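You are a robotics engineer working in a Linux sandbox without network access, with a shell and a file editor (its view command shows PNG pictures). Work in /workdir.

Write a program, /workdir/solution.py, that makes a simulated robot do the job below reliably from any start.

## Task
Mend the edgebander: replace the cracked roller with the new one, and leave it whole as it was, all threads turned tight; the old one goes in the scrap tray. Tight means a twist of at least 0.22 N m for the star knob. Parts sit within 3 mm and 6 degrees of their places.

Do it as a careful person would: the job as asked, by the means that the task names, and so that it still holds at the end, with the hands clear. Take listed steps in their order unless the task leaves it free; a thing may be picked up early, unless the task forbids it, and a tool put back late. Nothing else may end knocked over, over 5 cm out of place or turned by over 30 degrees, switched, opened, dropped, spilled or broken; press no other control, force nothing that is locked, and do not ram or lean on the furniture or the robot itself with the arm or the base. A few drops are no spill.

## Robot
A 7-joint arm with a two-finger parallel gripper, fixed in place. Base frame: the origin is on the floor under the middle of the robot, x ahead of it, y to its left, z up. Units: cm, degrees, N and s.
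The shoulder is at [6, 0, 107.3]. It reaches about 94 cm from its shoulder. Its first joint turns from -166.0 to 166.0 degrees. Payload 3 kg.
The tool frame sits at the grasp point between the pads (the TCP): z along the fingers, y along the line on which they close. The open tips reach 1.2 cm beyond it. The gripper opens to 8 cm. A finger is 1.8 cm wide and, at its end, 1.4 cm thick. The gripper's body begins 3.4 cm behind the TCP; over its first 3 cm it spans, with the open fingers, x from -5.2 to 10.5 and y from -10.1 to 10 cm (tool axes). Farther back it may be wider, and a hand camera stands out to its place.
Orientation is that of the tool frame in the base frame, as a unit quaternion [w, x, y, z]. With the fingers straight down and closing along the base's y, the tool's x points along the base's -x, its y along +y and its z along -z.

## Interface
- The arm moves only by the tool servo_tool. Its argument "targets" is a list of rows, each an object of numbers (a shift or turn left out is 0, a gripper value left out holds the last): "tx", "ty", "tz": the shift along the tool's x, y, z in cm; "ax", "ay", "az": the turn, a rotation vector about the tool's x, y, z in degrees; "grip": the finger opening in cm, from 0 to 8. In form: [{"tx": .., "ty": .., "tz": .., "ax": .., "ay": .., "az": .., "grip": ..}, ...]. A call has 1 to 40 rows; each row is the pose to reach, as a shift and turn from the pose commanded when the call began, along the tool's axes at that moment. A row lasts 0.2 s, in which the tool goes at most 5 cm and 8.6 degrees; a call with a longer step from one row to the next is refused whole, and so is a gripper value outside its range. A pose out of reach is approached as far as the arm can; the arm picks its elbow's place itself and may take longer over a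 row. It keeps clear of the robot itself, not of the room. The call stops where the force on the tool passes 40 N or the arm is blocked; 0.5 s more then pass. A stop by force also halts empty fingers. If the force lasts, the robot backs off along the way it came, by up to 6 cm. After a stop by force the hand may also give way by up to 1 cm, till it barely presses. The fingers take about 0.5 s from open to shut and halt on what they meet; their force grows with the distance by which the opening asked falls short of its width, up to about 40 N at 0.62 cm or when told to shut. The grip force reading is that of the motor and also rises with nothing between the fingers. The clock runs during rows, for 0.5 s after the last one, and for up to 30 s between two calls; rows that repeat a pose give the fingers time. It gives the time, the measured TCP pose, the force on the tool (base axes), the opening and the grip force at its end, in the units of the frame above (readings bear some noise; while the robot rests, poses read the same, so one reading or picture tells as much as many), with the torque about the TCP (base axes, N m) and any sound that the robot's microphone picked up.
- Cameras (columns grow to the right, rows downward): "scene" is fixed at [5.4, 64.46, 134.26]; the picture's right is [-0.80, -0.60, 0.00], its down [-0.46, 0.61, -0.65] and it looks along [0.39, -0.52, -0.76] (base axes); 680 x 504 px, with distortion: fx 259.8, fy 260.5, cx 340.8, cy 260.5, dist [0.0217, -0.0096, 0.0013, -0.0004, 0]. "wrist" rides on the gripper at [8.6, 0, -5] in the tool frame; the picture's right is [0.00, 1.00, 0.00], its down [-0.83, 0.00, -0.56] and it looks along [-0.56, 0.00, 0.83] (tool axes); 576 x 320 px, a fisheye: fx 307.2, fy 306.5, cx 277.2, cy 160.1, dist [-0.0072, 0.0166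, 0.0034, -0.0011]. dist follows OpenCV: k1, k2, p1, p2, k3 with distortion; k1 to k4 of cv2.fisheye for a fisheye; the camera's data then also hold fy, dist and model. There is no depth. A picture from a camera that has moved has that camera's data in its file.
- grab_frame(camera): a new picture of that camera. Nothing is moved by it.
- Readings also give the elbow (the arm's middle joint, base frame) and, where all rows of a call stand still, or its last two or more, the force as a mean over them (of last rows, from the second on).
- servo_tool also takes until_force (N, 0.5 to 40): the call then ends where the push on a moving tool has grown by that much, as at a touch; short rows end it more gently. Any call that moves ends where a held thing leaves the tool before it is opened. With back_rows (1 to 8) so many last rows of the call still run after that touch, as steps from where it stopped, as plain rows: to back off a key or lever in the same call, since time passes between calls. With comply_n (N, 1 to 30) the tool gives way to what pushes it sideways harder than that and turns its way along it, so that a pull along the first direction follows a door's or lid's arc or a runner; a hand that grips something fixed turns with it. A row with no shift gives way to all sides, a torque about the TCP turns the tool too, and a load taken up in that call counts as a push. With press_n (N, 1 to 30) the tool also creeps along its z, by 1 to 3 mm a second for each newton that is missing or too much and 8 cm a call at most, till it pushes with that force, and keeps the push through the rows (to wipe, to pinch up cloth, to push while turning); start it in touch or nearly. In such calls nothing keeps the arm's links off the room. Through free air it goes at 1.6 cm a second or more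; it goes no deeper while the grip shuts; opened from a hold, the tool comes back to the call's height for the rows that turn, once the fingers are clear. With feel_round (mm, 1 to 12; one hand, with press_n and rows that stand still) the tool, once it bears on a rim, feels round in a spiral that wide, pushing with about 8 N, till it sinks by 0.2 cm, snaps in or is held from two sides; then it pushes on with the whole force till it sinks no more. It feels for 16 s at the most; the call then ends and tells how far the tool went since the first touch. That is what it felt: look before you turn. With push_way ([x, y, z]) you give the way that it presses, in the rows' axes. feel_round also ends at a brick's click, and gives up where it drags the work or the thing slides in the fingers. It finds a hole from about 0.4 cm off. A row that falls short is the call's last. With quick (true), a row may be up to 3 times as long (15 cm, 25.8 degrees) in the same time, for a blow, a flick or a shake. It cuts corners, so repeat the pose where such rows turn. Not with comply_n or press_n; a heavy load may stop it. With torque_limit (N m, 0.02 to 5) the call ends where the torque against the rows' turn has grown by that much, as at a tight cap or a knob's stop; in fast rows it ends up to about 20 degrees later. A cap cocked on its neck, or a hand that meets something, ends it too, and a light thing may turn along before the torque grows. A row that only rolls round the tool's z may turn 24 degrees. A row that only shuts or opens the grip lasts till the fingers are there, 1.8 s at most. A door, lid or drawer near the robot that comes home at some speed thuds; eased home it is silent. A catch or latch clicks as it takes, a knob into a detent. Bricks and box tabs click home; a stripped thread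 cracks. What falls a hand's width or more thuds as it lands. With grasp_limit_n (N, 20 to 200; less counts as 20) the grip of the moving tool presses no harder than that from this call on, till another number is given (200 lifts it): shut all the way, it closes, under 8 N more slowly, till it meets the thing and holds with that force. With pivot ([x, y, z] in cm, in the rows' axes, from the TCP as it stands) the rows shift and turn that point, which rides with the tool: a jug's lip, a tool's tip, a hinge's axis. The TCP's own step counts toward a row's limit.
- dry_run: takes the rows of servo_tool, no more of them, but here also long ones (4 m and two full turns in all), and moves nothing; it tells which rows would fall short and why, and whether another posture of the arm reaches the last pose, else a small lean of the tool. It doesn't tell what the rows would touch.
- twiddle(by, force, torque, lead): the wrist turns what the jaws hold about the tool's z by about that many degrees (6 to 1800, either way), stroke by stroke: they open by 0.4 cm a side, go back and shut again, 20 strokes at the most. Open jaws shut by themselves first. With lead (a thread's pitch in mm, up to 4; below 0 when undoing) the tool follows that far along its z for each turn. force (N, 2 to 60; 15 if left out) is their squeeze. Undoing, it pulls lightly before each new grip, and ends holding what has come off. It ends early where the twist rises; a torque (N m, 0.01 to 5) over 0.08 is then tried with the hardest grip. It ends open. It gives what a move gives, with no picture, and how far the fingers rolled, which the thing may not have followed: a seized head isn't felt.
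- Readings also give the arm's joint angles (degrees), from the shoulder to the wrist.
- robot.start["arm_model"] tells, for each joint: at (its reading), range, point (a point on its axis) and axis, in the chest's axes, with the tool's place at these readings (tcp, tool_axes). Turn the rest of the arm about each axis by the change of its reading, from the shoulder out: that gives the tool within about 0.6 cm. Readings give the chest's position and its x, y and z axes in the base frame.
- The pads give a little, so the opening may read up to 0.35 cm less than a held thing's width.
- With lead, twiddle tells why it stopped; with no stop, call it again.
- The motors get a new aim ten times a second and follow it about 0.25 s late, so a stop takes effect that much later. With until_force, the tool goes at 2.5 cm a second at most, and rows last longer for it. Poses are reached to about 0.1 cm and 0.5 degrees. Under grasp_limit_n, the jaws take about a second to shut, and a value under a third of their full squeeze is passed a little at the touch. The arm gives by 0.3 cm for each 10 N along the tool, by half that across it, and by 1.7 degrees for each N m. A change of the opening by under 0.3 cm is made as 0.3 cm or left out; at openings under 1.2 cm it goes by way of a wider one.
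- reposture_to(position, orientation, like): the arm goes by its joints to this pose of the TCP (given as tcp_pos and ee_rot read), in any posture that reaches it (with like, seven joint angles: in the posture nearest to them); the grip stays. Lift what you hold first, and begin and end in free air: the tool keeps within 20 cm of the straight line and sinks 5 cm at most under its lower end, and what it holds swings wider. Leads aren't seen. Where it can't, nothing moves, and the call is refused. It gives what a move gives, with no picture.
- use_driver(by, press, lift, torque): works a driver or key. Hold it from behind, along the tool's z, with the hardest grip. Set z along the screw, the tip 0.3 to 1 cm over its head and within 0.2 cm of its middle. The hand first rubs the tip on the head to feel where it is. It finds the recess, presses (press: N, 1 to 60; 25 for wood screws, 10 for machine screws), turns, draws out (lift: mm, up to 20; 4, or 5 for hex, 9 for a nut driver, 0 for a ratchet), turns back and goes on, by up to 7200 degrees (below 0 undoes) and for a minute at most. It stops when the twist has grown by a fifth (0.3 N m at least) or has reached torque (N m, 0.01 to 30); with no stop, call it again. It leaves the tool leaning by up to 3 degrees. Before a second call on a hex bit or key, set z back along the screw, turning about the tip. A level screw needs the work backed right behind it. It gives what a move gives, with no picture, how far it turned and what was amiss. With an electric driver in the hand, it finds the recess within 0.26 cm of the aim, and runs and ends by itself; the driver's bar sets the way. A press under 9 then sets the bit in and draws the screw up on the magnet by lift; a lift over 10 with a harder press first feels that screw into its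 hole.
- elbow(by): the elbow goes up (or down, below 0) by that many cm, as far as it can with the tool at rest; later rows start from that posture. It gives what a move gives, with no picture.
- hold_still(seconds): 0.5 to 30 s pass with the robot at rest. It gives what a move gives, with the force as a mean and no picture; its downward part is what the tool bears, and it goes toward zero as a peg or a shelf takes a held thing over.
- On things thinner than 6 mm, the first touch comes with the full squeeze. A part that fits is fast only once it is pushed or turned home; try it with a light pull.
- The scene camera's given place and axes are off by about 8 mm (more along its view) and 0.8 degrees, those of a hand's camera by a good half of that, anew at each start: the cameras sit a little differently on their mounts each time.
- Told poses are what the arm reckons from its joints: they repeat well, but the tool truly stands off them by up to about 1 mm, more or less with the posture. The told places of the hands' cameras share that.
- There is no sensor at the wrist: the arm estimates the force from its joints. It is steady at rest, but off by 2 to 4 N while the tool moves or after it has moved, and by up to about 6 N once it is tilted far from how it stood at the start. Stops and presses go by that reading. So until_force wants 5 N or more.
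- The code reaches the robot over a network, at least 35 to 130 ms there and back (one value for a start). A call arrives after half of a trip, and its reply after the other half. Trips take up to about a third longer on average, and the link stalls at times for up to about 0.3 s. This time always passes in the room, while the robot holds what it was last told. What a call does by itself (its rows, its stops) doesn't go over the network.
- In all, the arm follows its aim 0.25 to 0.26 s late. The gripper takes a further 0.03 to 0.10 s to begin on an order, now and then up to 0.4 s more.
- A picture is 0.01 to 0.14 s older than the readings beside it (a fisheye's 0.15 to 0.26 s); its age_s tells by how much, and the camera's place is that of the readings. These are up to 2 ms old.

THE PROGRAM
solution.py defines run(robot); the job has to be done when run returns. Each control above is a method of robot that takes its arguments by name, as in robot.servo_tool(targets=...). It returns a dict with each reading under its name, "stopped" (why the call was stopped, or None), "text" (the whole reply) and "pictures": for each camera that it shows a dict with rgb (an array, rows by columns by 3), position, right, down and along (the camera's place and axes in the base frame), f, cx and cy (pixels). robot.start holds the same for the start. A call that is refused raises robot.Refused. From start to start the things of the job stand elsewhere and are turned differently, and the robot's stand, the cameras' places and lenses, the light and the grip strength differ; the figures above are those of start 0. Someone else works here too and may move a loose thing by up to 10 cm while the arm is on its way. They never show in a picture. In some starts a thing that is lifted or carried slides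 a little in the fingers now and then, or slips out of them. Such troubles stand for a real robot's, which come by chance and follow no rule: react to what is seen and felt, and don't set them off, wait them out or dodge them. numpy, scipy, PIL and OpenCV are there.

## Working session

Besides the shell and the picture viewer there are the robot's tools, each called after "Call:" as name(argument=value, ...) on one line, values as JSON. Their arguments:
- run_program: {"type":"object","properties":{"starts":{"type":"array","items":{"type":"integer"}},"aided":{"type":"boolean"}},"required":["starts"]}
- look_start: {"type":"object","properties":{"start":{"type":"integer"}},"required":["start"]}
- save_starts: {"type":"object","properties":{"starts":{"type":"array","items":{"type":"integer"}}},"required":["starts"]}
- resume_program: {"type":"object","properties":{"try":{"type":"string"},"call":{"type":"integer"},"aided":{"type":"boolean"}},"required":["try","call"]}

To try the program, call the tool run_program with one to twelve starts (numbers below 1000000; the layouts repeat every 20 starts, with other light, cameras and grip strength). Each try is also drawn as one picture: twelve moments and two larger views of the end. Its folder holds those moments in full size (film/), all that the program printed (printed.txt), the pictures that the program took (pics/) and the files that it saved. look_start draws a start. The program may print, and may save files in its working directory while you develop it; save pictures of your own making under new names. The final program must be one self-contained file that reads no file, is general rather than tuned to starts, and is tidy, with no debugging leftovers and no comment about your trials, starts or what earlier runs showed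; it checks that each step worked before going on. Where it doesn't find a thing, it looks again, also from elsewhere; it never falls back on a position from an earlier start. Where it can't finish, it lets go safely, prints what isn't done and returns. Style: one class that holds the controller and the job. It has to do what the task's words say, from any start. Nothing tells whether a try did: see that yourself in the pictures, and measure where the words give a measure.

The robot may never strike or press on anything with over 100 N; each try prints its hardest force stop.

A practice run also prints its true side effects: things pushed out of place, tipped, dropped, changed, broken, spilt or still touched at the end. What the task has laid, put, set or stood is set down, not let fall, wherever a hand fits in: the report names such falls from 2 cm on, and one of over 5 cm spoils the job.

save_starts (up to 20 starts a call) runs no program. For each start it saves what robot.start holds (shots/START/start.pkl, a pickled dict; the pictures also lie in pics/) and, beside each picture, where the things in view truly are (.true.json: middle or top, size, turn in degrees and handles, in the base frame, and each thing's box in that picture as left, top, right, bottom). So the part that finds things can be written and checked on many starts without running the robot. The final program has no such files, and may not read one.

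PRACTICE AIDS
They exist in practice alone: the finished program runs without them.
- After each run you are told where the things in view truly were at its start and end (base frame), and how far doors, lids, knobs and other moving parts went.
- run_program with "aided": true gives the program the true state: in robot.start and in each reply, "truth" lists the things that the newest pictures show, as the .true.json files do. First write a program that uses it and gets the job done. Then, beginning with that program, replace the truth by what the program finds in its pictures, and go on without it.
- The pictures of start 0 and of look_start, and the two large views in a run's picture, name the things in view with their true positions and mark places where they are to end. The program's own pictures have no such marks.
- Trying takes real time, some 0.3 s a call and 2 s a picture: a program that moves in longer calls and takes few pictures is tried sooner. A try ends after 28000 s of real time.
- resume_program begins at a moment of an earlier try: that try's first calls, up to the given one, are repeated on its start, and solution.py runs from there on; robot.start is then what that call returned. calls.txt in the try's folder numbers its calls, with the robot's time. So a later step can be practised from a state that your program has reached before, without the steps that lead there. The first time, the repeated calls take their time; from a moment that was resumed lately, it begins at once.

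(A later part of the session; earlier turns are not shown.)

```bash
cd /workdir && cat src/d_job.py
```

```text
# ---------------------------------------------------------------- the controller and the job

class Setback(Exception):
    """A step did not work out; it is begun afresh from what can be seen."""


class OutOfReach(Setback):
    """The arm went as far as it can and fell short."""


class Mender:
    """Moves the arm, keeps track of the things and does the job."""

    def __init__(self, robot):
        self.robot = robot
        self.reading = robot.start
        self.mount = np.eye(4)      # correction of the hand camera's told pose
        self.machine = None
        self.places = {}            # where the things were last seen
        self.held = None            # the name of the thing in the hand
        self.hold = None            # its pose in the tool's frame
        self.failed_grasps = []     # poses of the tool at which a grasp went wrong
        self.drags = []             # points towards which things have been drawn

    # ------------------------------------------------------------ moving

    @property
    def tool(self):
        turn = Rotation.from_quat(np.roll(self.reading["ee_rot"], -1))
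        return pose(self.reading["tcp_pos"], turn.as_rotvec(degrees=True))

    @property
    def held_place(self):
        return self.tool @ self.hold

    def work(self, control, **arguments):
        """Work one of the robot's controls and keep its readings; True if nothing stopped it."""
        self.reading = control(**arguments)
        if self.held and (self.reading["opening"] < 0.45 * width_in(self.held, self.hold)
                          or "left the tool" in (self.reading["stopped"] or "")):
            name, self.places[self.held] = self.held, self.held_place
            self.open(THINGS[name].width)   # the jaws may have closed on the spindle instead
            raise Setback(f"the {name} slipped out of the fingers")
        return not self.reading["stopped"]

    def rows(self, steps, **options):
        through = self.work(self.robot.servo_tool, targets=as_rows(steps), **options)
        if through and "out of reach" in self.reading["text"]:
            raise OutOfReach("the arm does not reach")
        return through

    def reaches(self, goal):
        """Whether the arm gets to a pose; which way round the wrist turns is left to `travel`."""
        shift = inverse(self.tool) @ goal
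        verdict = self.robot.dry_run(targets=as_rows([[*shift[:3, 3], *turn_of(shift)]]))["text"]
        return self.roll_at(goal)[1] > 15 and ("fall short" not in verdict or "joint 7" in verdict)

    def move(self, goal, speed, **options):
        """Take the tool straight to a pose, eased unless it feels its way; True if it got there."""
        shift = inverse(self.tool) @ goal
        way, turn = shift[:3, 3], turn_of(shift)
        count = int(min(max(np.linalg.norm(way) / speed, np.linalg.norm(turn) / 26) / 0.2 + 1, 39))
        shares = np.append(np.arange(1, count + 1) / count, 1)
        if "until_force" not in options:
            shares = shares ** 2 * (3 - 2 * shares)
        return self.rows(np.outer(shares, [*way, *turn]), **options)

    def go(self, goal, speed=14.0, **options):
        if not self.move(goal, speed, **options):
            raise Setback(f"the hand did not get through ({self.reading['stopped']})")

    def settle(self, goal):
        """Work off what is left between the tool and a pose that it has nearly reached."""
        for _ in range(3):
            if apart(self.tool, goal) > 0.04 or np.linalg.norm(turn_of(inverse(self.tool) @ goal)) > 0.4:
                self.go(goal, 2.0)

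    def feel(self, height, force=6.0, speed=0.75):
        """Creep up or down till something pushes back; True if it did."""
        return not self.move(raised(self.tool, height), speed, until_force=force)

    def open(self, opening):
        self.held = None
        if abs(opening - self.reading["opening"]) > 0.15:
            self.work(self.robot.servo_tool, targets=[{"grip": float(min(opening, 8))}])

    def shut(self, name):
        """Close the jaws on a thing, gently where they are to meet it."""
        width, before = width_in(name, inverse(self.tool) @ self.places[name]), self.reading["opening"]
        steps = np.arange(min(before - 0.35, width + 0.35), width - 0.8, -0.35)
        if not self.work(self.robot.servo_tool, targets=[{"grip": float(grip)} for grip in [*steps, 0]]):
            self.work(self.robot.servo_tool, targets=[{"grip": 0}])
        if abs(self.reading["opening"] - width) > 0.65:
            self.open(before)
            raise Setback(f"the fingers missed the {name}")

    def roll_at(self, tool):
        """Roughly what the last joint reads with the tool at a pose, and how far that is from its stops."""
        low, high = self.robot.start["arm_model"]["range"][-1]
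        off_middle = wrap(azimuth_of(tool) - heading_of(tool) - (low + high) / 2)
        return (low + high) / 2 + off_middle, (high - low) / 2 - abs(off_middle)

    def solids(self, but=None):
        things = [(place, TRAY_WALLS if name == TRAY else THINGS[name].shapes)
                  for name, place in self.places.items() if name != but]
        return [(self.machine, [BENCH, BASE, *FITTINGS]), *things]

    def room(self, tool, opening, but=None):
        return clearance(tool, PALM + fingers(opening), self.solids(but))

    def among_parts(self, tool):
        return self.machine is not None and tool[2, 3] < self.machine[2, 3] + OVERHEAD - 0.5

    def lifted_clear(self, tool):
        """A pose, raised as far as the hand and what it holds need to pass over everything."""
        if self.machine is None:
            return tool
        if not self.held:
            tool = raised(tool, max(self.machine[2, 3] + OVERHEAD - tool[2, 3], 0))
        while self.room(tool, self.reading["opening"]) < 1.0 or (
                self.held and clearance(tool @ self.hold, THINGS[self.held].shapes, self.solids()) < 1.5):
            tool = raised(tool, 0.4)
        return tool

    def travel(self, goal, opening=None):
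        """Go up, across and down to a pose, turning the wrist the way that it can go."""
        start, speed = self.tool, 7.0 if self.held else 14.0
        rough = azimuth_of(goal) - azimuth_of(start) - self.roll_at(goal)[0] + self.reading["joint angles"][-1]
        swing = rough + wrap(heading_of(goal) - heading_of(start) - rough)
        way, lean = goal[:3, 3] - start[:3, 3], turn_of(inverse(spun(start, swing)) @ goal)

        def on_route(share):
            tool = pose(share * way) @ spun(start, share * swing) @ pose(turn=share * lean)
            return raised(tool, height - tool[2, 3])

        height = max(start[2, 3], goal[2, 3])
        effort = np.linalg.norm(way[:2]) + (abs(swing) + np.linalg.norm(lean)) / 10
        for share in np.linspace(0, 1, int(effort / 1.5) + 2):
            height = self.lifted_clear(on_route(share))[2, 3]
        if height > start[2, 3] + 0.15:
            self.go(on_route(0), speed / 2, **({"until_force": 15} if self.held or self.among_parts(start) else {}))
        if opening is not None:
            self.open(opening)
        beyond = self.machine is not None and np.any((inverse(self.machine) @ goal)[:2, 3] > FREE_UP_TO + 2)
        guard = {"until_force": 10} if beyond else {}
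        if effort > 0.3:
            for share in np.linspace(0, 1, int(abs(swing) / (150 if np.linalg.norm(lean) < 5 else 45)) + 2)[1:]:
                self.go(on_route(share), speed, **guard)
        if goal[2, 3] < height - 0.15:
            self.go(goal, speed / 2, **({"until_force": 10} if self.among_parts(goal) else {}))

    # ------------------------------------------------------------ seeing

    def look(self, camera="wrist"):
        picture = self.robot.grab_frame(camera=camera)["pictures"][camera]
        if camera != "wrist":
            return make_view(picture)
        view = make_view(picture, [(self.tool, fingers(self.reading["opening"]))])
        view.camera = view.camera @ self.mount
        return view

    def look_from(self, x, y, z, yaw=0.0):
        """A picture with the hand at a place in the machine's frame, or as near to it as it may go."""
        with suppress(OutOfReach):
            self.travel(self.machine @ level(*np.minimum((x, y), FREE_UP_TO), z, yaw) @ DOWN, 8.0)
        return self.look()

    def look_over(self, place, aside=0.0):
        x, y, z = (inverse(self.machine) @ place)[:3, 3]
        return self.look_from(x, y + aside, max(z + 8, OVERHEAD))

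    def screens(self, place, but=None):
        """All that may hide a thing from the camera, in the thing's own frame."""
        held = [(self.held_place, THINGS[self.held].shapes)] if self.held else []
        return [(inverse(place) @ where, shapes) for where, shapes in self.solids(but) + held]

    def machine_outlines(self, *names):
        """The outlines of the plate and of the named parts in their seats."""
        return [(np.eye(4), [PLATE], "bright", self.screens(self.machine))] + [
            (THINGS[name].seat, THINGS[name].shapes, THINGS[name].colour, self.screens(self.machine, name))
            for name in names]

    def set_machine(self, place):
        self.machine = place
        self.places = {name: place @ THINGS[name].seat for name in (OLD, BAR, KNOB)}

    def sight_machine(self):
        """Get the hand camera over the machine, looking around for it if need be."""
        plate_z = USUAL_BENCH_HEIGHT - BENCH_Z
        home = pose(self.robot.start["tcp_pos"]) @ DOWN
        for azimuth in (0, 35, -35, 70, -70):
            self.machine = None
            self.travel(level(yaw=azimuth) @ home, 8.0)
            for camera in ("scene", "wrist"):
                score, place = spot_machine(self.look(camera), plate_z)
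                if score > 0.55:
                    self.travel(place @ level(-3, 0, 25) @ DOWN)
                    view = self.look()
                    score, place = spot_machine(view, plate_z)
                if score > 0.55:
                    self.set_machine(place)
                    place, _, match = fit_outlines([view], place, self.machine_outlines(BAR),
                                                   [2, 2, 0.5, 0, 0, 5], (20, 12, 6, 3))
                    if match > 0.35:
                        return self.set_machine(place)
        raise Setback("the edgebander is nowhere to be seen")

    def survey(self):
        """Measure the machine's pose and the hand camera's mount together, the height by a touch."""
        self.mount = np.eye(4)
        self.sight_machine()
        views = [self.look_from(*place) for place in SURVEY_POSES]
        outlines = self.machine_outlines(BAR, KNOB)
        place, _, match = fit_outlines(views, self.machine, outlines, [1, 1, 2, 0, 0, 3], (20, 14, 8, 4),
                                       mount_freedom=[0.4, 0.4, 0, 0.6, 0.6, 0.6])
        if match < 0.5:
            raise Setback("the edgebander does not look as it should")
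        touch = THINGS[KNOB].seat[2, 3] + THINGS[KNOB].half + TIP
        self.go(place @ level(z=touch + 3.6) @ DOWN)
        self.open(0)
        if not any(self.feel(-4, speed=0.55) for _ in range(2)):
            raise Setback("the fingers did not feel the star knob")
        place[2, 3] = self.tool[2, 3] - touch
        self.go(raised(self.tool, 2))
        place, self.mount, match = fit_outlines(views, place, outlines, [1, 1, 0, 0, 0, 3], (20, 14, 8, 4, 3, 2.5),
                                                mount_freedom=[0.4, 0.4, 0.6, 0.6, 0.6, 0.6])
        if match < 0.5:
            raise Setback("the edgebander does not look as it should")
        self.set_machine(place)

    def spindle_lift(self, name, place):
        """How far above its seat a part sits on the spindle; None if it is not on the spindle."""
        if name == TRAY:
            return None
        shift = (inverse(self.machine) @ place)[:3, 3] - THINGS[name].seat[:3, 3]
        return shift[2] if np.linalg.norm(shift[:2]) < 0.6 and shift[2] > -0.6 else None

    def in_tray(self, point):
        return TRAY in self.places and bool(np.all(np.abs(carry(inverse(self.places[TRAY]), point)[:2]) < TRAY_INSIDE))

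    def guess(self, name, view):
        """Likely poses of a loose thing in a view, best first."""
        def on_plate(point):
            return distance_to([(self.machine, [BASE])], np.append(point[:2], z - 1)) < 0

        def on_bench(point):
            ours = distance_to([(self.machine, [WORKPLACE])], point) < 0
            return ours and not on_plate(point) and (name == TRAY or not self.in_tray(point))

        z = self.machine[2, 3]
        supports = [(z + BENCH_Z, on_bench)]
        if name != TRAY:
            supports += [(z, on_plate), (z + BENCH_Z + THINGS[TRAY].half + TRAY_FLOOR, self.in_tray)]
        hidden = cover(view, view.hand + [(self.machine, COIL)])
        return [place for overlap, place in guesses(view, THINGS[name], supports, hidden) if overlap > 0.45]

    def measure(self, name, views, start, freedom=None):
        """Fit a thing to views, by default as it rests; gives how well it matches and its pose."""
        thing = THINGS[name]
        if freedom is None:
            yaw = 0 if thing.period == 0 and lean_of(name, start) < 5 else 10
            freedom = [1, 1, 0.03, 0, 0, yaw] if self.spindle_lift(name, start) is None else [0.04, 0.1, 0.4, 0, 0, yaw]
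        outline = (np.eye(4), thing.shapes, thing.colour, self.screens(start, name))
        axes = level(yaw=heading_of(self.tool))
        place, _, match = fit_outlines(views, start, [outline], freedom, (14, 8, 4, 3), axes)
        return match, place

    def possible(self, name, place):
        """Whether a thing can be at a place: not in the middle of something else."""
        on_spindle = self.spindle_lift(name, place) is not None
        return name == TRAY or on_spindle or distance_to(self.solids(name), place[:3, 3]) > 0.1

    def recognise(self, name, views, rough):
        """Find a thing in near views, lying, leaning or on the spindle, and note its pose; True if it is there."""
        thing = THINGS[name]
        starts = [place for view in views
                  for place in sorted(self.guess(name, view), key=lambda place: apart(place, rough) > 5)[:6]]
        if name != TRAY:
            starts += [self.machine @ thing.seat @ level(z=lift, yaw=yaw)
                       for lift in np.arange(0, entry_of(name) + 0.4, 0.6)
                       for yaw in ((0, 20, 40) if name == KNOB else (0,))]
        fits = sorted((self.measure(name, views, start) for start in starts), key=lambda fit: -fit[0])
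        if fits and fits[0][0] < 0.75 and name != TRAY:
            leaning = [self.measure(name, views, place, [1, 1, 1, 15, 15, 15]) for _, place in fits[:4]]
            fits += [(match - 0.15, place) for match, place in leaning]
        fits = [(match, place) for match, place in fits if self.possible(name, place)]
        match, place = max(fits, key=lambda fit: fit[0], default=(0, None))
        there = match > (0.4 if name == TRAY else 0.55)
< truncated lines 289-369 >
...suits best and leaves the hand room: its worth, the tool in the thing's frame, the opening."""
        best = (-np.inf, None, None)
        for cost, tool in sorted(self.grasps(name, place), key=lambda grasp: grasp[0]):
            width = width_in(name, inverse(tool) @ place)
            for spare in (2.0, 1.0):
                if 0.5 - cost > best[0]:
                    room = min(self.room(raised(tool, 0.3), width + gap, name) for gap in (spare, 0))
                    worth = min(room, 0.5) - cost - (2 - spare) / 10
                    if room > 0.2 and worth > best[0] and self.reaches(tool):
                        best = (worth, inverse(place) @ tool, width + spare)
        return best

    def draw_clear(self, name):
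        """Draw a thing that the fingers cannot get round towards the open, with their shut tips on its top."""
        shapes, place, solids = THINGS[name].shapes, self.places[name], self.solids(name)
        heights = carry(place, rim_points(shapes))[:, 2]
        foot, top = (np.append(place[:2, 3], z) for z in (heights.min(), heights.max()))

        def promise(shift):
            free = min(clearance(raised(pose(share * shift) @ place, 0.4), shapes, solids) for share in (0.5, 1))
            borne = distance_to(solids, foot + 1.3 * shift) < 0.4
            worth = self.plan_grasp(name, pose(shift) @ place)[0] if free > 0.1 else -np.inf
            repeats = sum(np.linalg.norm(foot + shift - aim) < 0.8 for aim in self.drags)
            return max(worth, -6) + 5 * min(free, 0.2) + 2 * borne - 2 * repeats - shift @ self.machine[:3, 0] / 10

        def suits(shift, tool):
            return all(self.room(pose(share * shift) @ tool, 0, name) > 0.2 for share in (0, 1)) and self.reaches(tool)

        front = yaw_of(self.machine)
        shifts = [level(yaw=front + turn)[:3, 0] * way for turn in range(0, 360, 45) for way in (1.8, 3.5)]
        spots = [top + along * place[:3, 0] for along in ((0, -2.8, 2.8) if name == BAR else (0,))]
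        tools = [level(*spot, front + turn) @ pitched(pitch) @ DOWN @ level(z=-TIP)
                 for spot in spots for pitch in (0, 15, -15, 30, 45) for turn in (0, 30, -30, 60, -60, 90, -90)]
        ways = product(sorted(shifts, key=promise, reverse=True)[:4], tools)
        shift, tool = next((way for way in ways if suits(*way)), (None, None))
        if tool is None:
            raise Setback(f"the fingers have no room at the {name}")
        self.drags.append(foot + shift)
        self.travel(raised(tool, 1.5), 0.0)
        if self.feel(-3):
            self.move(pose(shift) @ self.tool, 1.5, press_n=8, push_way=(-self.tool[2, :3]).tolist())
        self.go(raised(self.tool, 3), 5)

    def turn_knob(self, by, torque):
        """Turn the knob on its thread with the fingers around it; gives the robot's report."""
        if self.held:
            self.places[KNOB], self.held = self.held_place, None
        self.shut(KNOB)
        self.work(self.robot.twiddle, by=by, lead=float(np.sign(by) * THREAD_PITCH_MM), torque=torque)
        return self.reading["text"]

    def take_knob(self):
        """Grip the knob again after turning it."""
        self.shut(KNOB)
        self.held = KNOB
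        del self.places[KNOB]

    def knob_is_fast(self):
        """Try the gripped knob with a light pull; if it is loose, it comes along."""
        gripped = self.tool
        fast = self.feel(0.7, 7)
        if fast:
            self.go(gripped, 1.0)
        return fast

    def grip(self, name, grasp, opening):
        """Go down to a thing, looking at it on the way, and close the jaws on it."""
        loose = self.spindle_lift(name, self.places[name]) is None
        self.failed_grasps.append(self.places[name] @ grasp)
        self.travel(raised(self.places[name] @ grasp, 5.5), opening)
        for height, speed in ((2.5, 2.5), (0, 1.5)):
            if not self.still_there(name, self.look(), 0.45) and loose:
                raise Setback(f"the {name} is no longer where it was")
            self.go(raised(self.places[name] @ grasp, height), speed, until_force=8)
        self.settle(self.places[name] @ grasp)
        self.shut(name)
        self.failed_grasps.pop()
        self.held, self.hold = name, inverse(self.tool) @ self.places.pop(name)
        self.hold[1, 3] = 0
        if name != KNOB and tilt_of(DOWN @ self.hold) > 90:
            self.hold = self.hold @ pose(turn=(180, 0, 0))

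    def pick(self, name):
        """Find a thing, take it, unscrew it if need be and lift it free."""
        lift = self.spindle_lift(name, self.find(name))
        _, grasp, opening = self.plan_grasp(name, self.places[name])
        if grasp is None:
            self.draw_clear(name)
            raise Setback(f"the {name} lay too close to something")
        self.grip(name, grasp, opening)
        if name == KNOB and lift is not None and (lift < 0.3 or self.knob_is_fast()):
            if not any("come off" in self.turn_knob(-1080, UNDOING_NM) for _ in range(6)):
                raise Setback("the star knob does not come off")
            self.take_knob()
        way = 1.0 if lift is None else entry_of(name) + 1.0 - self.spindle_height()
        if not self.move(raised(self.tool, way), 2.5, until_force=15):
            self.release()
            raise Setback(f"the {name} is stuck")

    def spindle_height(self):
        """How far the held part is above its seat."""
        return self.held_place[2, 3] - self.machine[2, 3] - THINGS[self.held].seat[2, 3]

    def pick_square(self, name):
        """Pick a part so that it hangs square in the upright hand, standing it up first if need be."""
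        for _ in range(5):
            self.pick(name)
            upright = lean_of(name, DOWN @ self.hold) < 3 and abs(self.hold[0, 3]) < 1
            if upright or (name == OLD and axial(self.hold)):
                return
            self.park()
        raise Setback(f"the {name} does not stand up")

    def release(self):
        """Open the jaws a little and draw back upwards."""
        self.places[self.held] = self.held_place
        self.open(self.reading["opening"] + 1.2)
        self.go(raised(self.tool, 3), 5)

    def set_down(self, place):
        """Lower the held thing onto its place, let go of it and draw back."""
        name = self.held
        self.travel(raised(place, 1.5) @ inverse(self.hold))
        if not self.feel(-2.3):
            raise Setback(f"the {name} found nothing to stand on")
        self.release()
        self.places[name][2, 3] = place[2, 3]

    def set_down_here(self):
        if any(self.feel(-6, speed=1.0) for _ in range(4)):
            self.release()

    def park(self):
        """Set the held thing down on the plate, as upright as it goes, where it and the hand have most room."""
        thing, solids = THINGS[self.held], self.solids()
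        axis = DOWN[:3, :3] @ self.hold[:3, 1 if axial(self.hold) else 2]
        upright = wrap(-np.degrees(np.arctan2(axis[0], axis[2])) - 10, 360 if self.held == KNOB else 180) + 10
        pitches = {float(np.clip(upright, -limit, limit)) for limit in (15, 30, 40, 50)}
        rolls = (-25, 25) if axial(self.hold) else (0,)     # a bar on its edge is set down leaning, to tip flat
        choices = []
        for pitch, roll in product(pitches, rolls):
            for yaw in (0, 20, -20) if abs(pitch) < 20 else (0, 45, -45, 90, -90, 135):
                turned = level(yaw=yaw_of(self.machine) + yaw) @ pose(turn=(roll, 0, 0))
                turned = turned @ pitched(pitch) @ DOWN @ self.hold
                turned[:3, 3] = 0
                lean = lean_of(self.held, turned)
                foot = thing.half if lean < 8 else -carry(turned, rim_points(thing.shapes))[:, 2].min()
                for x, y in PARKING:
                    place = pose(carry(self.machine, (x, y, foot))) @ turned
                    tool = place @ inverse(self.hold)
                    gap = min(self.room(raised(tool, 0.3), width_in(self.held, self.hold) + 1.4),
                              clearance(raised(place, 0.5), thing.shapes, solids))
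                    alone = min(apart(place, other) for other in [self.machine, *self.places.values()])
                    to_rear = max(-tool[:3, 2] @ self.machine[:3, 0], 0)
                    worth = 10 * min(gap, 0.45) + min(alone, 9) / 10 - lean / 20 - abs(yaw) / 200 - 3 * to_rear
                    choices.append((worth, place))
        for _, place in sorted(choices, key=lambda choice: -choice[0]):
            if self.reaches(raised(place, -0.8) @ inverse(self.hold)):
                return self.set_down(place)
        raise Setback(f"there is no place for the {self.held}")

    def facing(self, place):
        """A place for the held thing, turned as its shape allows to bring the camera to the machine's front."""
        turn = wrap(yaw_of(self.machine) - heading_of(place @ inverse(self.hold)))
        return spun(place, turn - (wrap(turn, 180) if self.held == BAR else 0))

    def feel_round(self):
        self.rows(np.zeros((2, 6)), press_n=10, feel_round=4)

    def thread_onto_spindle(self):
        """Bring the held part over the spindle, aim by a picture of both and get the stud into its hole."""
        entry = entry_of(self.held)
        seat = self.facing(self.machine @ THINGS[self.held].seat)
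        self.travel(raised(seat, entry + 1.7) @ inverse(self.hold))
        view = self.look()
        self.measure_hold(view)
        machine, _, match = fit_outlines([view], self.machine, self.machine_outlines(),
                                         [0.1, 0.1, 0, 0, 0, 0], (6, 4, 3))
        if match > 0.4:
            seat = machine @ inverse(self.machine) @ seat
        self.settle(raised(seat, entry + 0.6) @ inverse(self.hold))
        if self.feel(-1.4, 7, 0.5) and self.spindle_height() > entry - 0.15:
            self.feel_round()

    # ------------------------------------------------------------ the steps

    def take_off(self, name):
        """Take a part off the spindle and park it on the plate."""
        if name == BAR and self.plan_grasp(BAR, self.find(BAR))[1] is None:
            self.scrap_old_roller()     # a bar that has fallen beside the roller has more room without it
        self.pick(name)
        self.park()
        if self.spindle_lift(name, self.find(name)) is not None:
            raise Setback(f"the {name} is still on the spindle")

    def scrap_old_roller(self):
        """Set the cracked roller down in the tray, unless it is seen to be there."""
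        for _ in range(3):
            self.find(TRAY)
            if self.in_tray(self.find(OLD)[:3, 3]) and self.places[OLD][2, 3] < self.places[TRAY][2, 3] + 1.7:
                return
            self.pick_square(OLD)
            middle = raised(self.places[TRAY], TRAY_FLOOR + THINGS[OLD].half)
            place = self.facing(middle @ DOWN @ pose(turn=turn_of(self.hold)))
            short_of_it = pose(10 * unit((self.held_place - place)[:3, 3] * (1, 1, 0))) @ raised(place, 3.6)
            self.travel(self.lifted_clear(short_of_it @ inverse(self.hold)))
            self.travel(raised(place, 3.6) @ inverse(self.hold))
            if not self.still_there(TRAY, self.look(), 0.25):
                raise Setback("the scrap tray is no longer where it was")
            self.set_down(place)
        raise Setback("the cracked roller is not in the scrap tray")

    def seated(self, name):
        """Look whether a part is in its seat."""
        lift = self.spindle_lift(name, self.find(name))
        return lift is not None and abs(lift) < 0.3

    def fit(self, name):
        """Slide the roller or the bar down the spindle till it bears, unless it is seen to be there."""
        if self.seated(name):
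            return
        self.pick_square(name)
        self.thread_onto_spindle()
        for _ in range(5):
            before = self.spindle_height()
            self.feel(-before - 0.3, 8, 1.0)
            if self.spindle_height() < 0.7:
                break
            if before - self.spindle_height() < 0.15:
                self.feel_round()
        else:
            raise Setback(f"the {name} does not go down the spindle")
        self.release()
        if not self.seated(name):
            raise Setback(f"the {name} is not in its seat")

    def fasten_knob(self):
        """Start the knob on its thread, try it with a pull and turn it tight."""
        self.pick_square(KNOB)
        self.thread_onto_spindle()
        self.turn_knob(360, TIGHT_NM)
        self.take_knob()
        if not self.knob_is_fast():
            raise Setback("the star knob has not caught the thread")
        tight = any("rose to the torque" in self.turn_knob(1080, TIGHT_NM) for _ in range(5))
        self.places[KNOB] = self.machine @ THINGS[KNOB].seat
        if not (self.seated(KNOB) and tight):
            raise Setback("the star knob is not tight in its seat")

    def attempt(self, label, step, *arguments):
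        """Run a step; True if it worked."""
        try:
            step(*arguments)
        except (Setback, self.robot.Refused, ValueError) as trouble:
            print(f"Setback in the step '{label}': {trouble}.")
            return False
        return True

    def draw_back(self):
        """Take the empty hand up, with the jaws wider if they catch on something."""
        clear = self.lifted_clear(raised(self.tool, 2))
        if not self.move(clear, 2.5, until_force=15):
            self.open(self.reading["opening"] + 1.5)
            self.go(clear, 2.5, until_force=15)

    def let_go(self):
        """Set down what is held, on the plate or else where it is, and take the empty hand up."""
        for way_out in (self.park, self.set_down_here, self.release):
            if self.held:
                self.attempt("let go", way_out)
        self.attempt("draw back", self.draw_back)

    def mend(self):
        steps = [("find the edgebander", self.survey),
                 ("find the new roller", self.find, NEW),
                 ("find the scrap tray", self.find, TRAY),
                 ("take off the star knob", self.take_off, KNOB),
                 ("take off the bridge bar", self.take_off, BAR),
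                 ("put the cracked roller in the scrap tray", self.scrap_old_roller),
                 ("fit the new roller", self.fit, NEW),
                 ("fit the bridge bar", self.fit, BAR),
                 ("screw the star knob tight", self.fasten_knob),
                 ("see that the cracked roller is still in the tray", self.scrap_old_roller)]
        for index, step in enumerate(steps):
            for _ in range(ATTEMPTS):
                if self.attempt(*step):
                    break
                self.let_go()
            else:
                print("Not done: " + "; ".join(label for label, *_ in steps[index:]) + ".")
                return
        self.let_go()
        print("The edgebander is mended.")


def run(robot):
    Mender(robot).mend()
```

```bash
cd /workdir && sed -n 285,372p src/d_job.py; cat dev/resume_hard.py; cat dev/rec.sh
```

```text
            fits += [(match - 0.15, place) for match, place in leaning]
        fits = [(match, place) for match, place in fits if self.possible(name, place)]
        match, place = max(fits, key=lambda fit: fit[0], default=(0, None))
        there = match > (0.4 if name == TRAY else 0.55)
        if there:
            self.places[name] = place
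        return there

    def still_there(self, name, view, enough):
        """Measure a thing where it is thought to be; True if it has not moved."""
        match, place = self.measure(name, [view], self.places[name])
        there = match > enough and apart(place, self.places[name]) < 0.6
        if there:
            self.places[name] = place
        return there

    def inspect(self, name, rough):
        """Look from two sides at a place where a thing may be; True if it is there or close by."""
        for _ in range(3):
            if not self.recognise(name, [self.look_over(rough, aside) for aside in (-4, 4)], rough):
                return False
            if apart(rough, self.places[name]) < 5:
                return True
            rough = self.places[name]
        return False

    def find(self, name):
        """Look for a thing where it was last, then from the lookouts; gives its pose."""
        if name in self.places:
            if self.still_there(name, self.look_over(self.places[name]), 0.5 if name == TRAY else 0.75):
                return self.places[name]
            if self.inspect(name, self.places.pop(name)):
                return self.places[name]
        tried = []
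        for lookout in LOOKOUTS:
            for rough in self.guess(name, self.look_from(*lookout))[:3] + self.guess(name, self.look("scene"))[:2]:
                if all(apart(rough, other) > 3 for other in tried):
                    tried.append(rough)
                    if self.inspect(name, rough):
                        return self.places[name]
        self.places.pop(name, None)
        raise Setback(f"the {name} is nowhere to be seen")

    def measure_hold(self, view):
        """See how the held thing sits in the fingers; it mostly slides along them."""
        thing = THINGS[self.held]
        place, _, match = fit_outlines([view], self.held_place, [(np.eye(4), thing.shapes, thing.colour, [])],
                                       [0.02, 0.1, 0.4, 0, 0, 2 if thing.period else 0], (24, 14, 8, 4, 3), self.tool)
        if match < 0.45:
            raise Setback(f"the {self.held} sits askew in the fingers")
        self.hold = inverse(self.tool) @ place

    # ------------------------------------------------------------ handling

    def grasps(self, name, place):
        """Ways to take a thing with the jaws closing level, as (cost, pose of the tool)."""
        thing, axis, front = THINGS[name], place[:3, 2], yaw_of(self.machine)
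        lying = name != BAR and abs(axis[2]) < 0.99
        if name == BAR:
            yaws = [(yaw_of(place) + turn, 0) for turn in (0, 180)]
        elif lying:
            turns = (0, 90, 180, 270) if name == OLD and abs(axis[2]) < 0.3 else (0, 180)
            yaws = [(np.degrees(np.arctan2(axis[1], axis[0])) + turn, 0) for turn in turns]
        elif name == KNOB:
            yaws = [(yaw_of(place) + turn, 0.0 if turn % 60 else 0.25) for turn in range(0, 360, 30)]
            yaws += [(front + turn, 1.0) for turn in range(0, 360, 90)]
        else:
            yaws = [(front + turn, 0) for turn in range(0, 360, 15)]
        offsets = (0, -2, 2, -3.2, 3.2, -4, 4) if name == BAR else (0,)
        for (yaw, cost), pitch, offset in product(yaws, (0, -15, 15, -30, 30, 40, 50), offsets):
            tool = level(*carry(place, (offset, 0, 0)), yaw) @ pitched(pitch) @ DOWN
            if axial(inverse(tool) @ place):
                tool[2, 3] += 1.9
            elif lying:
                tool[:3, 3] += 0.3 * UP + axis * (0.25 if name == KNOB else -1.4 * tool[:3, 2] @ axis)
            else:
                tool[2, 3] += thing.grip * axis[2] ** 2 - 0.7 * abs(place[2, 1]) + min(abs(pitch), 30) / 120
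            askew = lean_of(name, inverse(tool @ DOWN) @ place) + 8 * abs(offset)
            to_rear = max(-tool[:3, 2] @ self.machine[:3, 0], 0)
            failures = sum(apart(tool, other) < 1 and np.linalg.norm(turn_of(inverse(other) @ tool)) < 10
                           for other in self.failed_grasps)
            yield cost + abs(wrap(yaw - front)) / 300 + askew / 30 + 0.3 * (askew > 3) + to_rear + failures, tool

    def plan_grasp(self, name, place):
        """The grasp that suits best and leaves the hand room: its worth, the tool in the thing's frame, the opening."""
        best = (-np.inf, None, None)
        for cost, tool in sorted(self.grasps(name, place), key=lambda grasp: grasp[0]):
            width = width_in(name, inverse(tool) @ place)

_S=[([34.71, 30.09, 93.57], 'bridge bar', [[0.7088644887514232, -0.7053446934564568, 0.0, 35.00574035768911], [0.7053446934564568, 0.708864488751423, 0.0, 33.70156114979403], [0.0, 0.0, 0.9999999999999998, 76.42999999999999], [0.0, 0.0, 0.0, 1.0]], [[0.9999680598065647, 0.0005635808316990918, 0.007972561905751574, 0.34000933040634934], [-0.0005586732133036242, 0.9999996531177213, -0.0006177772073756226, -0.2137445754077826], [-0.007972907307603468, 0.0006133034186739708, 0.9999680277928795, 0.49122541853857327], [0.0, 0.0, 0.0, 1.0]], {'cracked roller': [[0.7088644887514232, -0.7053446934564568, 0.0, 35.00574035768911], [0.7053446934564568, 0.708864488751423, 0.0, 33.70156114979403], [0.0, 0.0, 0.9999999999999998, 78.92999999999999], [0.0, 0.0, 0.0, 1.0]], 'new roller': [[0.9999999999999998, 9.707689327293869e-17, 0.0, 12.455666380116801], [-7.019128952900527e-17, 0.9999999999999999, 0.0, 42.7788148579161], [0.0, 0.0, 1.0, 76.15391387508384], [0.0, 0.0, 0.0, 1.0]], 'scrap tray': [[-0.7054296291538384, -0.708779964665959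, 0.0, 6.96317009338116], [0.708779964665959, -0.7054296291538383, 0.0, 62.2437084145942], [0.0, 0.0, 0.9999999999999999, 75.38204679260524], [0.0, 0.0, 0.0, 1.0]], 'bridge bar': [[0.5402494049249279, -0.8414814039151515, -0.0062950252775615485, 34.73480944890319], [0.8415038785902028, 0.5402216647589824, 0.005636953315138613, 30.0470235089901], [-0.0013426823542828355, -0.008342648860984654, 0.9999642980697243, 85.57709468739958], [0.0, 0.0, 0.0, 1.0]]}), ([40.47, 41.23, 93.61], 'bridge bar', [[0.7055963290075304, -0.7086140137557944, 0.0, 42.13157787956181], [0.7086140137557944, 0.7055963290075304, 0.0, 40.797907451166516], [0.0, 0.0, 0.9999999999999999, 76.42999999999999], [0.0, 0.0, 0.0, 1.0]], [[0.9999912680101565, -0.003100739924915202, 0.0028016629628220954, 0.1086488997648708], [0.003071715951915128, 0.9999421826918397, 0.010305136320795072, -0.1892048305039973], [-0.0028334545258327957, -0.010296440423634595, 0.9999429757991465, -0.1466269299644817], [0.0, 0.0, 0.0, 1.0]], {'cracked roller': [[0.7055963290075304, -0.7086140137557944, 0.0, 42.13157787956181], [0.7086140137557944, 0.7055963290075304, 0.0, 40.797907451166516], [0.0, 0.0, 0.9999999999999999, 78.92999999999999], [0.0, 0.0, 0.0, 1.0]], 'new roller': [[1.0, 9.680700891164459e-17, 0.0, 23.135216790697402], [-1.413783594679435e-17, 1.0, 0.0, 58.73902402551996], [0.0, 0.0, 1.0, 76.1514118111355], [0.0, 0.0, 0.0, 1.0]], 'scrap tray': [[-0.7090090926876859, -0.7051993381209207, 0.0, 14.099568194497264], [0.7051993381209206, -0.7090090926876857, 0.0, 69.33559542313876], [0.0, 0.0, 1.0, 75.39008704494412], [0.0, 0.0, 0.0, 1.0]], 'bridge bar': [[0.7943758611339711, -0.6074246077319889, -0.0015287803318571542, 40.42341925536925], [0.6074214893396737, 0.7943770059940052, -0.0020752436905161556, 41.22865779266448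], [0.002474982027503272, 0.0007199094676667367, 0.9999966780916442, 85.5580226770681], [0.0, 0.0, 0.0, 1.0]]}), ([33.19, 43.31, 93.33], 'bridge bar', [[0.7105159652617062, -0.7036810805387805, 0.0, 38.62527290104236], [0.7036810805387806, 0.7105159652617062, 0.0, 44.237933599288645], [0.0, 0.0, 0.9999999999999999, 76.36999999999999], [0.0, 0.0, 0.0, 1.0]], [[0.9999867616425654, -0.001848894257454964, -0.004801888132820879, -0.3791680484056199], [0.001868332031476833, 0.9999900670611281, 0.00404661766180182, 0.19989229924848548], [0.004794358667802564, -0.004055535612640929, 0.9999802831835533, 0.07121987160087788], [0.0, 0.0, 0.0, 1.0]], {'cracked roller': [[0.7105159652617062, -0.7036810805387805, 0.0, 38.62527290104236], [0.7036810805387806, 0.7105159652617062, 0.0, 44.237933599288645], [0.0, 0.0, 0.9999999999999999, 78.86999999999999], [0.0, 0.0, 0.0, 1.0]], 'new roller': [[1.0, -3.0903016717797543e-18, 0.0, 14.770700197745189], [-5.95150299916003e-17, 1.0, 0.0, 56.17439885262528], [0.0, 0.0, 1.0, 76.09682030098419], [0.0, 0.0, 0.0, 1.0]], 'scrap tray': [[-0.5744992454356859, -0.8185051111592567, 0.0, 21.051346740667636], [0.8185051111592564, -0.5744992454356859, 0.0, 65.07649329796384], [0.0, 0.0, 1.0, 75.32556414480293], [0.0, 0.0, 0.0, 1.0]], 'bridge bar': [[0.877081027572832, -0.4803293534904076, -0.003547287311796614, 33.155145025961254], [0.4803241843275455, 0.8770881610746651, -0.0022440260115601752, 43.32927923076555], [0.004189155268455538, 0.0002643447555052019, 0.9999911905111903, 85.36170918635088], [0.0, 0.0, 0.0, 1.0]]})]
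def run(robot):
    m = Mender(_Proxy(robot)); _M[0] = m
    _, name, M, mount, places = min(_S, key=lambda s: np.linalg.norm(np.array(s[0]) - robot.start['tcp_pos']))
    m.machine, m.mount, m.places = np.array(M), np.array(mount), {k: np.array(v) for k, v in places.items()}
    for n in range(ATTEMPTS):
        if m.attempt('x', *((m.scrap_old_roller,) if name == OLD else (m.take_off, name))):
            print('RECOVERED', name, n + 1); break
        m.let_go()
    m.let_go()
for r in $(ls /workdir/runs | tail -$1); do echo == $r; grep -o "TRUE bridge bar \[[^]]*\] y[-0-9]* t[0-9]*\|plan_grasp.*\|^set_down.*\|'press_n.*F\[[^]]*\]\|SETBACK.*\|.*passed its limit\|out of reach.*" /workdir/runs/$r/log.txt | sed "s/'press_n.*}/drag/" | grep -v "^draw_clear\|plan_grasp none"| cut -c1-130 | head -${2:-14}; done
```

```bash
cd /workdir && cat src/a_geom.py src/b_model.py
```

```text
"""Mend the edgebander: swap its cracked roller for the new one.

The star knob and the bridge bar come off and are parked, the cracked roller goes into
the scrap tray, and new roller, bar and knob go on in the leaflet's order. Things are
found by fitting their outlines to the pictures. Units: cm, degrees, N and s.
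"""
from contextlib import suppress
from itertools import product
from types import SimpleNamespace

import cv2
import numpy as np
from scipy.optimize import least_squares
from scipy.spatial.transform import Rotation

UP = np.array([0.0, 0.0, 1.0])


# ---------------------------------------------------------------- poses and shapes

def pose(position=(0, 0, 0), turn=(0, 0, 0)):
    """A 4x4 pose from a position and a rotation vector."""
    matrix = np.eye(4)
    matrix[:3, :3] = Rotation.from_rotvec(np.asarray(turn, float), degrees=True).as_matrix()
    matrix[:3, 3] = position
    return matrix


def level(x=0.0, y=0.0, z=0.0, yaw=0.0):
    return pose((x, y, z), (0, 0, yaw))


def pitched(angle):
    return pose(turn=(0, angle, 0))


def raised(place, height):
    return pose(height * UP) @ place


def spun(place, yaw):
    """A pose turned about the plumb line through its origin."""
    return level(*place[:3, 3], yaw) @ pose(-place[:3, 3]) @ place


def inverse(matrix):
    return np.linalg.inv(matrix)


def carry(matrix, points):
    return np.asarray(points, float) @ matrix[:3, :3].T + matrix[:3, 3]


def turn_of(matrix):
    return Rotation.from_matrix(matrix[:3, :3]).as_rotvec(degrees=True)


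def yaw_of(matrix):
    return float(np.degrees(np.arctan2(matrix[1, 0], matrix[0, 0])))


def tilt_of(matrix):
    return float(np.degrees(np.arccos(np.clip(matrix[2, 2], -1, 1))))


def azimuth_of(matrix):
    return float(np.degrees(np.arctan2(matrix[1, 3], matrix[0, 3])))


def apart(first, second):
    return float(np.linalg.norm(first[:3, 3] - second[:3, 3]))


def as_rows(steps):
    return [dict(zip(("tx", "ty", "tz", "ax", "ay", "az"), map(float, step))) for step in steps]


def wrap(angle, period=360.0):
    return (angle + period / 2) % period - period / 2


def unit(vectors):
    return vectors / (np.linalg.norm(vectors, axis=-1, keepdims=True) + 1e-9)


def box(xs, ys, zs, radius=0.0):
    """An upright box with corners of that radius, as points and outward normals along its rim."""
    centre, half = np.mean([xs, ys], axis=1), np.ptp([xs, ys], axis=1) / 2 - radius
    corners = centre + half * np.array([(1, -1), (1, 1), (-1, 1), (-1, -1)])
    core, angles = [], []
    for side, (start, end) in enumerate(zip(corners, np.roll(corners, -1, axis=0))):
        count = int(np.clip(np.linalg.norm(end - start) / 0.15, 2, 60))
        bend = np.arange(1, 8) / 8 if radius else []
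        core += [*np.linspace(start, end, count), *[end] * len(bend)]
        angles += [side] * count + [side + share for share in bend]
    normals = np.column_stack([function(np.array(angles) * np.pi / 2) for function in (np.cos, np.sin)])
    return SimpleNamespace(rim=core + radius * normals, normals=normals, zs=zs,
                           centre=centre, half=half, radius=radius, lobe=0.0)


def cylinder(centre, radius, zs, lobe=0.0):
    """An upright cylinder; with `lobe`, a six-lobed star whose valleys are that deep."""
    angles = np.linspace(0, 2 * np.pi, 72, endpoint=False)
    radii = radius - lobe * (1 - np.cos(6 * angles)) / 2
    rim = np.column_stack([np.cos(angles), np.sin(angles)]) * radii[:, None] + centre
    normals = unit(np.roll(rim, -1, axis=0) - np.roll(rim, 1, axis=0))[:, ::-1] * (1, -1)
    return SimpleNamespace(rim=rim, normals=normals, zs=zs,
                           centre=np.array(centre, float), half=np.zeros(2), radius=radius, lobe=lobe)


def distance_to(solids, points):
    """Signed distance of points to the nearest of the (pose, shapes) solids."""
    nearest = np.full(np.shape(points)[:-1], np.inf)
    for place, shapes in solids:
        local = carry(inverse(place), points)
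        for shape in shapes:
            flat = np.abs(local[..., :2] - shape.centre) - shape.half
            side = np.linalg.norm(np.maximum(flat, 0), axis=-1) + np.minimum(flat.max(axis=-1), 0) - shape.radius
            if shape.lobe:
                side += shape.lobe * (1 - np.cos(6 * np.arctan2(flat[..., 1], flat[..., 0]))) / 2
            height = np.maximum(shape.zs[0] - local[..., 2], local[..., 2] - shape.zs[1])
            gap = np.hypot(np.maximum(side, 0), np.maximum(height, 0)) + np.minimum(np.maximum(side, height), 0)
            nearest = np.minimum(nearest, gap)
    return nearest


def rim_points(shapes):
    return np.vstack([np.column_stack([shape.rim[::2], np.full(len(shape.rim[::2]), z)])
                      for shape in shapes for z in shape.zs])


def clearance(place, shapes, solids):
    """The least gap between placed shapes and the solids; below 0 where they overlap."""
    theirs = np.vstack([carry(where, rim_points(parts)) for where, parts in solids])
    return min(distance_to(solids, carry(place, rim_points(shapes))).min(),
               distance_to([(place, shapes)], theirs).min())


def silhouette(shapes, eye):
    """Points on the joint outline of shapes as seen from `eye`, with tangents and outward directions."""
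    pieces = []
    for shape in shapes:
        count = len(shape.rim)
        normals = np.column_stack([shape.normals, np.zeros(count)])
        facing = np.sum(shape.normals * (eye[:2] - shape.rim), axis=1) > 0
        for z, sign in zip(shape.zs, (-1, 1)):
            keep = facing != (sign * (eye[2] - z) > 0)
            points = np.column_stack([shape.rim, np.full(count, z)])
            pieces.append((points[keep], np.cross(UP, normals[keep]), normals[keep] + sign * UP))
        heights = np.arange(shape.zs[0] + 0.1, shape.zs[1] - 0.05, 0.15)
        for index in np.flatnonzero(facing != np.roll(facing, -1)):
            pair = [index, (index + 1) % count]
            points = np.append(shape.rim[pair].mean(axis=0), 0) + heights[:, None] * UP
            pieces.append((points, 0 * points + UP, 0 * points + normals[pair].mean(axis=0)))
    points, tangents, outward = (np.concatenate(column) for column in zip(*pieces))
    rays = points[:, None] + unit(eye - points)[:, None] * np.arange(-3, 3, 0.08)[:, None]
    free = distance_to([(np.eye(4), shapes)], rays).min(axis=1) > -0.012
    return points[free], tangents[free], outward[free]


# ---------------------------------------------------------------- the things of the job

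# The machine's frame: origin on the plate's top at the spindle, x towards the rear post.
USUAL_BENCH_HEIGHT = 74.0
BENCH_Z = -2.4
STUD_TOP = 6.8
THREAD_PITCH_MM = 1.25
TIGHT_NM = 0.45     # twice the least that counts as tight
UNDOING_NM = 1.0
BENCH = box((-60, 60), (-100, 100), (BENCH_Z - 9, BENCH_Z))
BASE = box((-8.6, 8.4), (-12.0, 18.0), (BENCH_Z, -0.02))
PLATE = box((-8.3, 8.1), (-11.7, 17.7), (-0.01, 0.0))
COIL = [cylinder((5.5, 12.3), 4.4, (0.5, 2.9)), cylinder((5.5, 12.3), 5.1, (0.0, 0.5))]
FITTINGS = COIL + [
    cylinder((5.5, 12.3), 0.7, (0.0, 3.6)),                                                 # coil's axle
    box((-1.3, 1.1), (-14.2, 20.2), (BENCH_Z, -1.4)),                                       # lugs
    box((-2.0, -1.6), (5.0, 18.0), (0.0, 2.6)), box((-2.0, 0.3), (5.0, 18.0), (0.0, 0.6)),  # fences
    box((-2.0, -1.6), (-12.0, -5.0), (0.0, 2.6)), box((-2.0, 0.3), (-12.0, -5.0), (0.0, 0.6)),
    cylinder((5.0, 0.0), 0.9, (0.0, 4.7)), cylinder((5.0, 0.0), 0.4, (4.7, 6.2)),           # rear post
    cylinder((0.0, 0.0), 0.6, (0.0, 4.7)), cylinder((0.0, 0.0), 0.4, (4.7, STUD_TOP)),      # spindle
]
TRAY_FLOOR = -1.0
TRAY_INSIDE = (6.1, 4.6)
TRAY_WALLS = [box((-6.5, 6.5), (-5.0, 5.0), (-1.4, TRAY_FLOOR)),
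              box((-6.5, -6.1), (-5.0, 5.0), (-1.4, 1.4)), box((6.1, 6.5), (-5.0, 5.0), (-1.4, 1.4)),
              box((-6.5, 6.5), (-5.0, -4.6), (-1.4, 1.4)), box((-6.5, 6.5), (4.6, 5.0), (-1.4, 1.4))]

# Per thing: `rests` are its ways of lying (turn from upright, height of its middle, period of
# its yaw), `period` is its symmetry about its own z, `half` half its height, `grip` the TCP's
# height over its middle, `width` what the jaws close on and `seat` its place on the machine.
NEW, OLD, BAR, KNOB, TRAY = "new roller", "cracked roller", "bridge bar", "star knob", "scrap tray"
ROLLER = dict(shapes=[cylinder((0, 0), 2.1, (-1.87, 1.87)), cylinder((0, 0), 1.87, (-2.1, 2.1))],
              rests=[((0, 0, 0), 2.1, 0), ((0, 90, 0), 2.1, 180)], period=0, half=2.1,
              grip=1.45, width=4.2, seat=level(0, 0, 2.5))
THINGS = {
    NEW: SimpleNamespace(colour="orange", **ROLLER),
    OLD: SimpleNamespace(colour="brown", **ROLLER),
    BAR: SimpleNamespace(
        colour="yellow", shapes=[box((-4.1, 4.1), (-1.6, 1.6), (-0.5, 0.5))],
        rests=[((0, 0, 0), 0.5, 180), ((40, 0, 0), 1.4, 360), ((90, 0, 0), 1.6, 180)],
        period=180, half=0.5, grip=0.9, width=3.2, seat=level(2.5, 0, 5.2)),
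    KNOB: SimpleNamespace(
        colour="black", shapes=[cylinder((0, 0), 1.8, (-0.26, 0.95), lobe=0.34), cylinder((0, 0), 1.0, (-1.15, -0.26))],
        rests=[((0, 0, 0), 1.15, 60), ((0, 180, 0), 1.15, 60), ((0, 90, 0), 1.56, 360), ((0, 58, 0), 1.46, 360)],
        period=60, half=1.15, grip=0.85, width=3.4, seat=level(0, 0, 6.85)),
    TRAY: SimpleNamespace(
        colour="red", shapes=[box((-6.5, 6.5), (-5.0, 5.0), (-1.4, 1.4), radius=1.0)],
        rests=[((0, 0, 0), 1.4, 180)], period=180, half=1.4),
}

TIP = 1.2
DOWN = pose(turn=(0, 180, 0))
PALM = [box((-3.4, 3.4), (-10.3, 10.3), (-12.0, -3.3)), box((-5.2, -3.4), (-4.0, 4.0), (-12.0, -3.3)),
        box((3.4, 10.7), (-2.5, 2.5), (-9.0, -3.2))]

ATTEMPTS = 8
OVERHEAD = 11.0     # the TCP's height over the plate at which the empty hand passes over all parts
FREE_UP_TO = np.array([11.0, 43.0])                 # beyond this x and y stand the leaflet and the wall
WORKPLACE = box((-25, 23), (-16.5, 54), (-9, 9))    # what lies outside belongs to other jobs

# Places of the hand (x, y, z, yaw) in the machine's frame, and free places on its plate.
SURVEY_POSES = [(0, 0, 20, 0), (-1, 6, 13, 0), (0, 0, 13, 75), (-1, -6, 13, 0), (0, 0, 13, -75), (0, 0, 12, 0)]
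LOOKOUTS = [(-10, 22, 24, 0), (-10, -4, 24, 0), (-6, 38, 24, 0), (2, 12, 24, 60), (2, 6, 24, -60), (-20, 10, 26, 0)]
PARKING = [(-6.2, y) for y in (-9.5, -7, -4, 0, 4, 8, 12, 15)]


def fingers(opening):
    """The two fingers in the tool's frame."""
    inner = opening / 2
    return [box((-half, half), sorted((side * inner, side * (inner + thick))), zs)
            for side in (-1, 1)
            for half, thick, zs in ((0.9, 1.45, (-0.3, TIP)), (1.05, 2.0, (-1.6, -0.3)), (1.1, 2.7, (-3.4, -1.6)))]


def heading_of(tool):
    """The way that the hand camera faces, from the line on which the jaws close."""
    return float(np.degrees(np.arctan2(-tool[0, 1], tool[1, 1])))


def lean_of(name, place):
    """How far a thing is from upright; all but the knob are the same either way up."""
    return tilt_of(place) if name == KNOB else abs(wrap(tilt_of(place), 180))


def axial(hold):
    """Whether the jaws close along the bore of a part that has this pose in the tool's frame."""
    return abs(hold[1, 2]) > 0.9


def width_in(name, hold):
    return 2 * THINGS[name].half if axial(hold) else THINGS[name].width


def entry_of(name):
    """How far above its seat a part is when its underside is level with the stud's top."""
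    return STUD_TOP + THINGS[name].half - THINGS[name].seat[2, 3]
```

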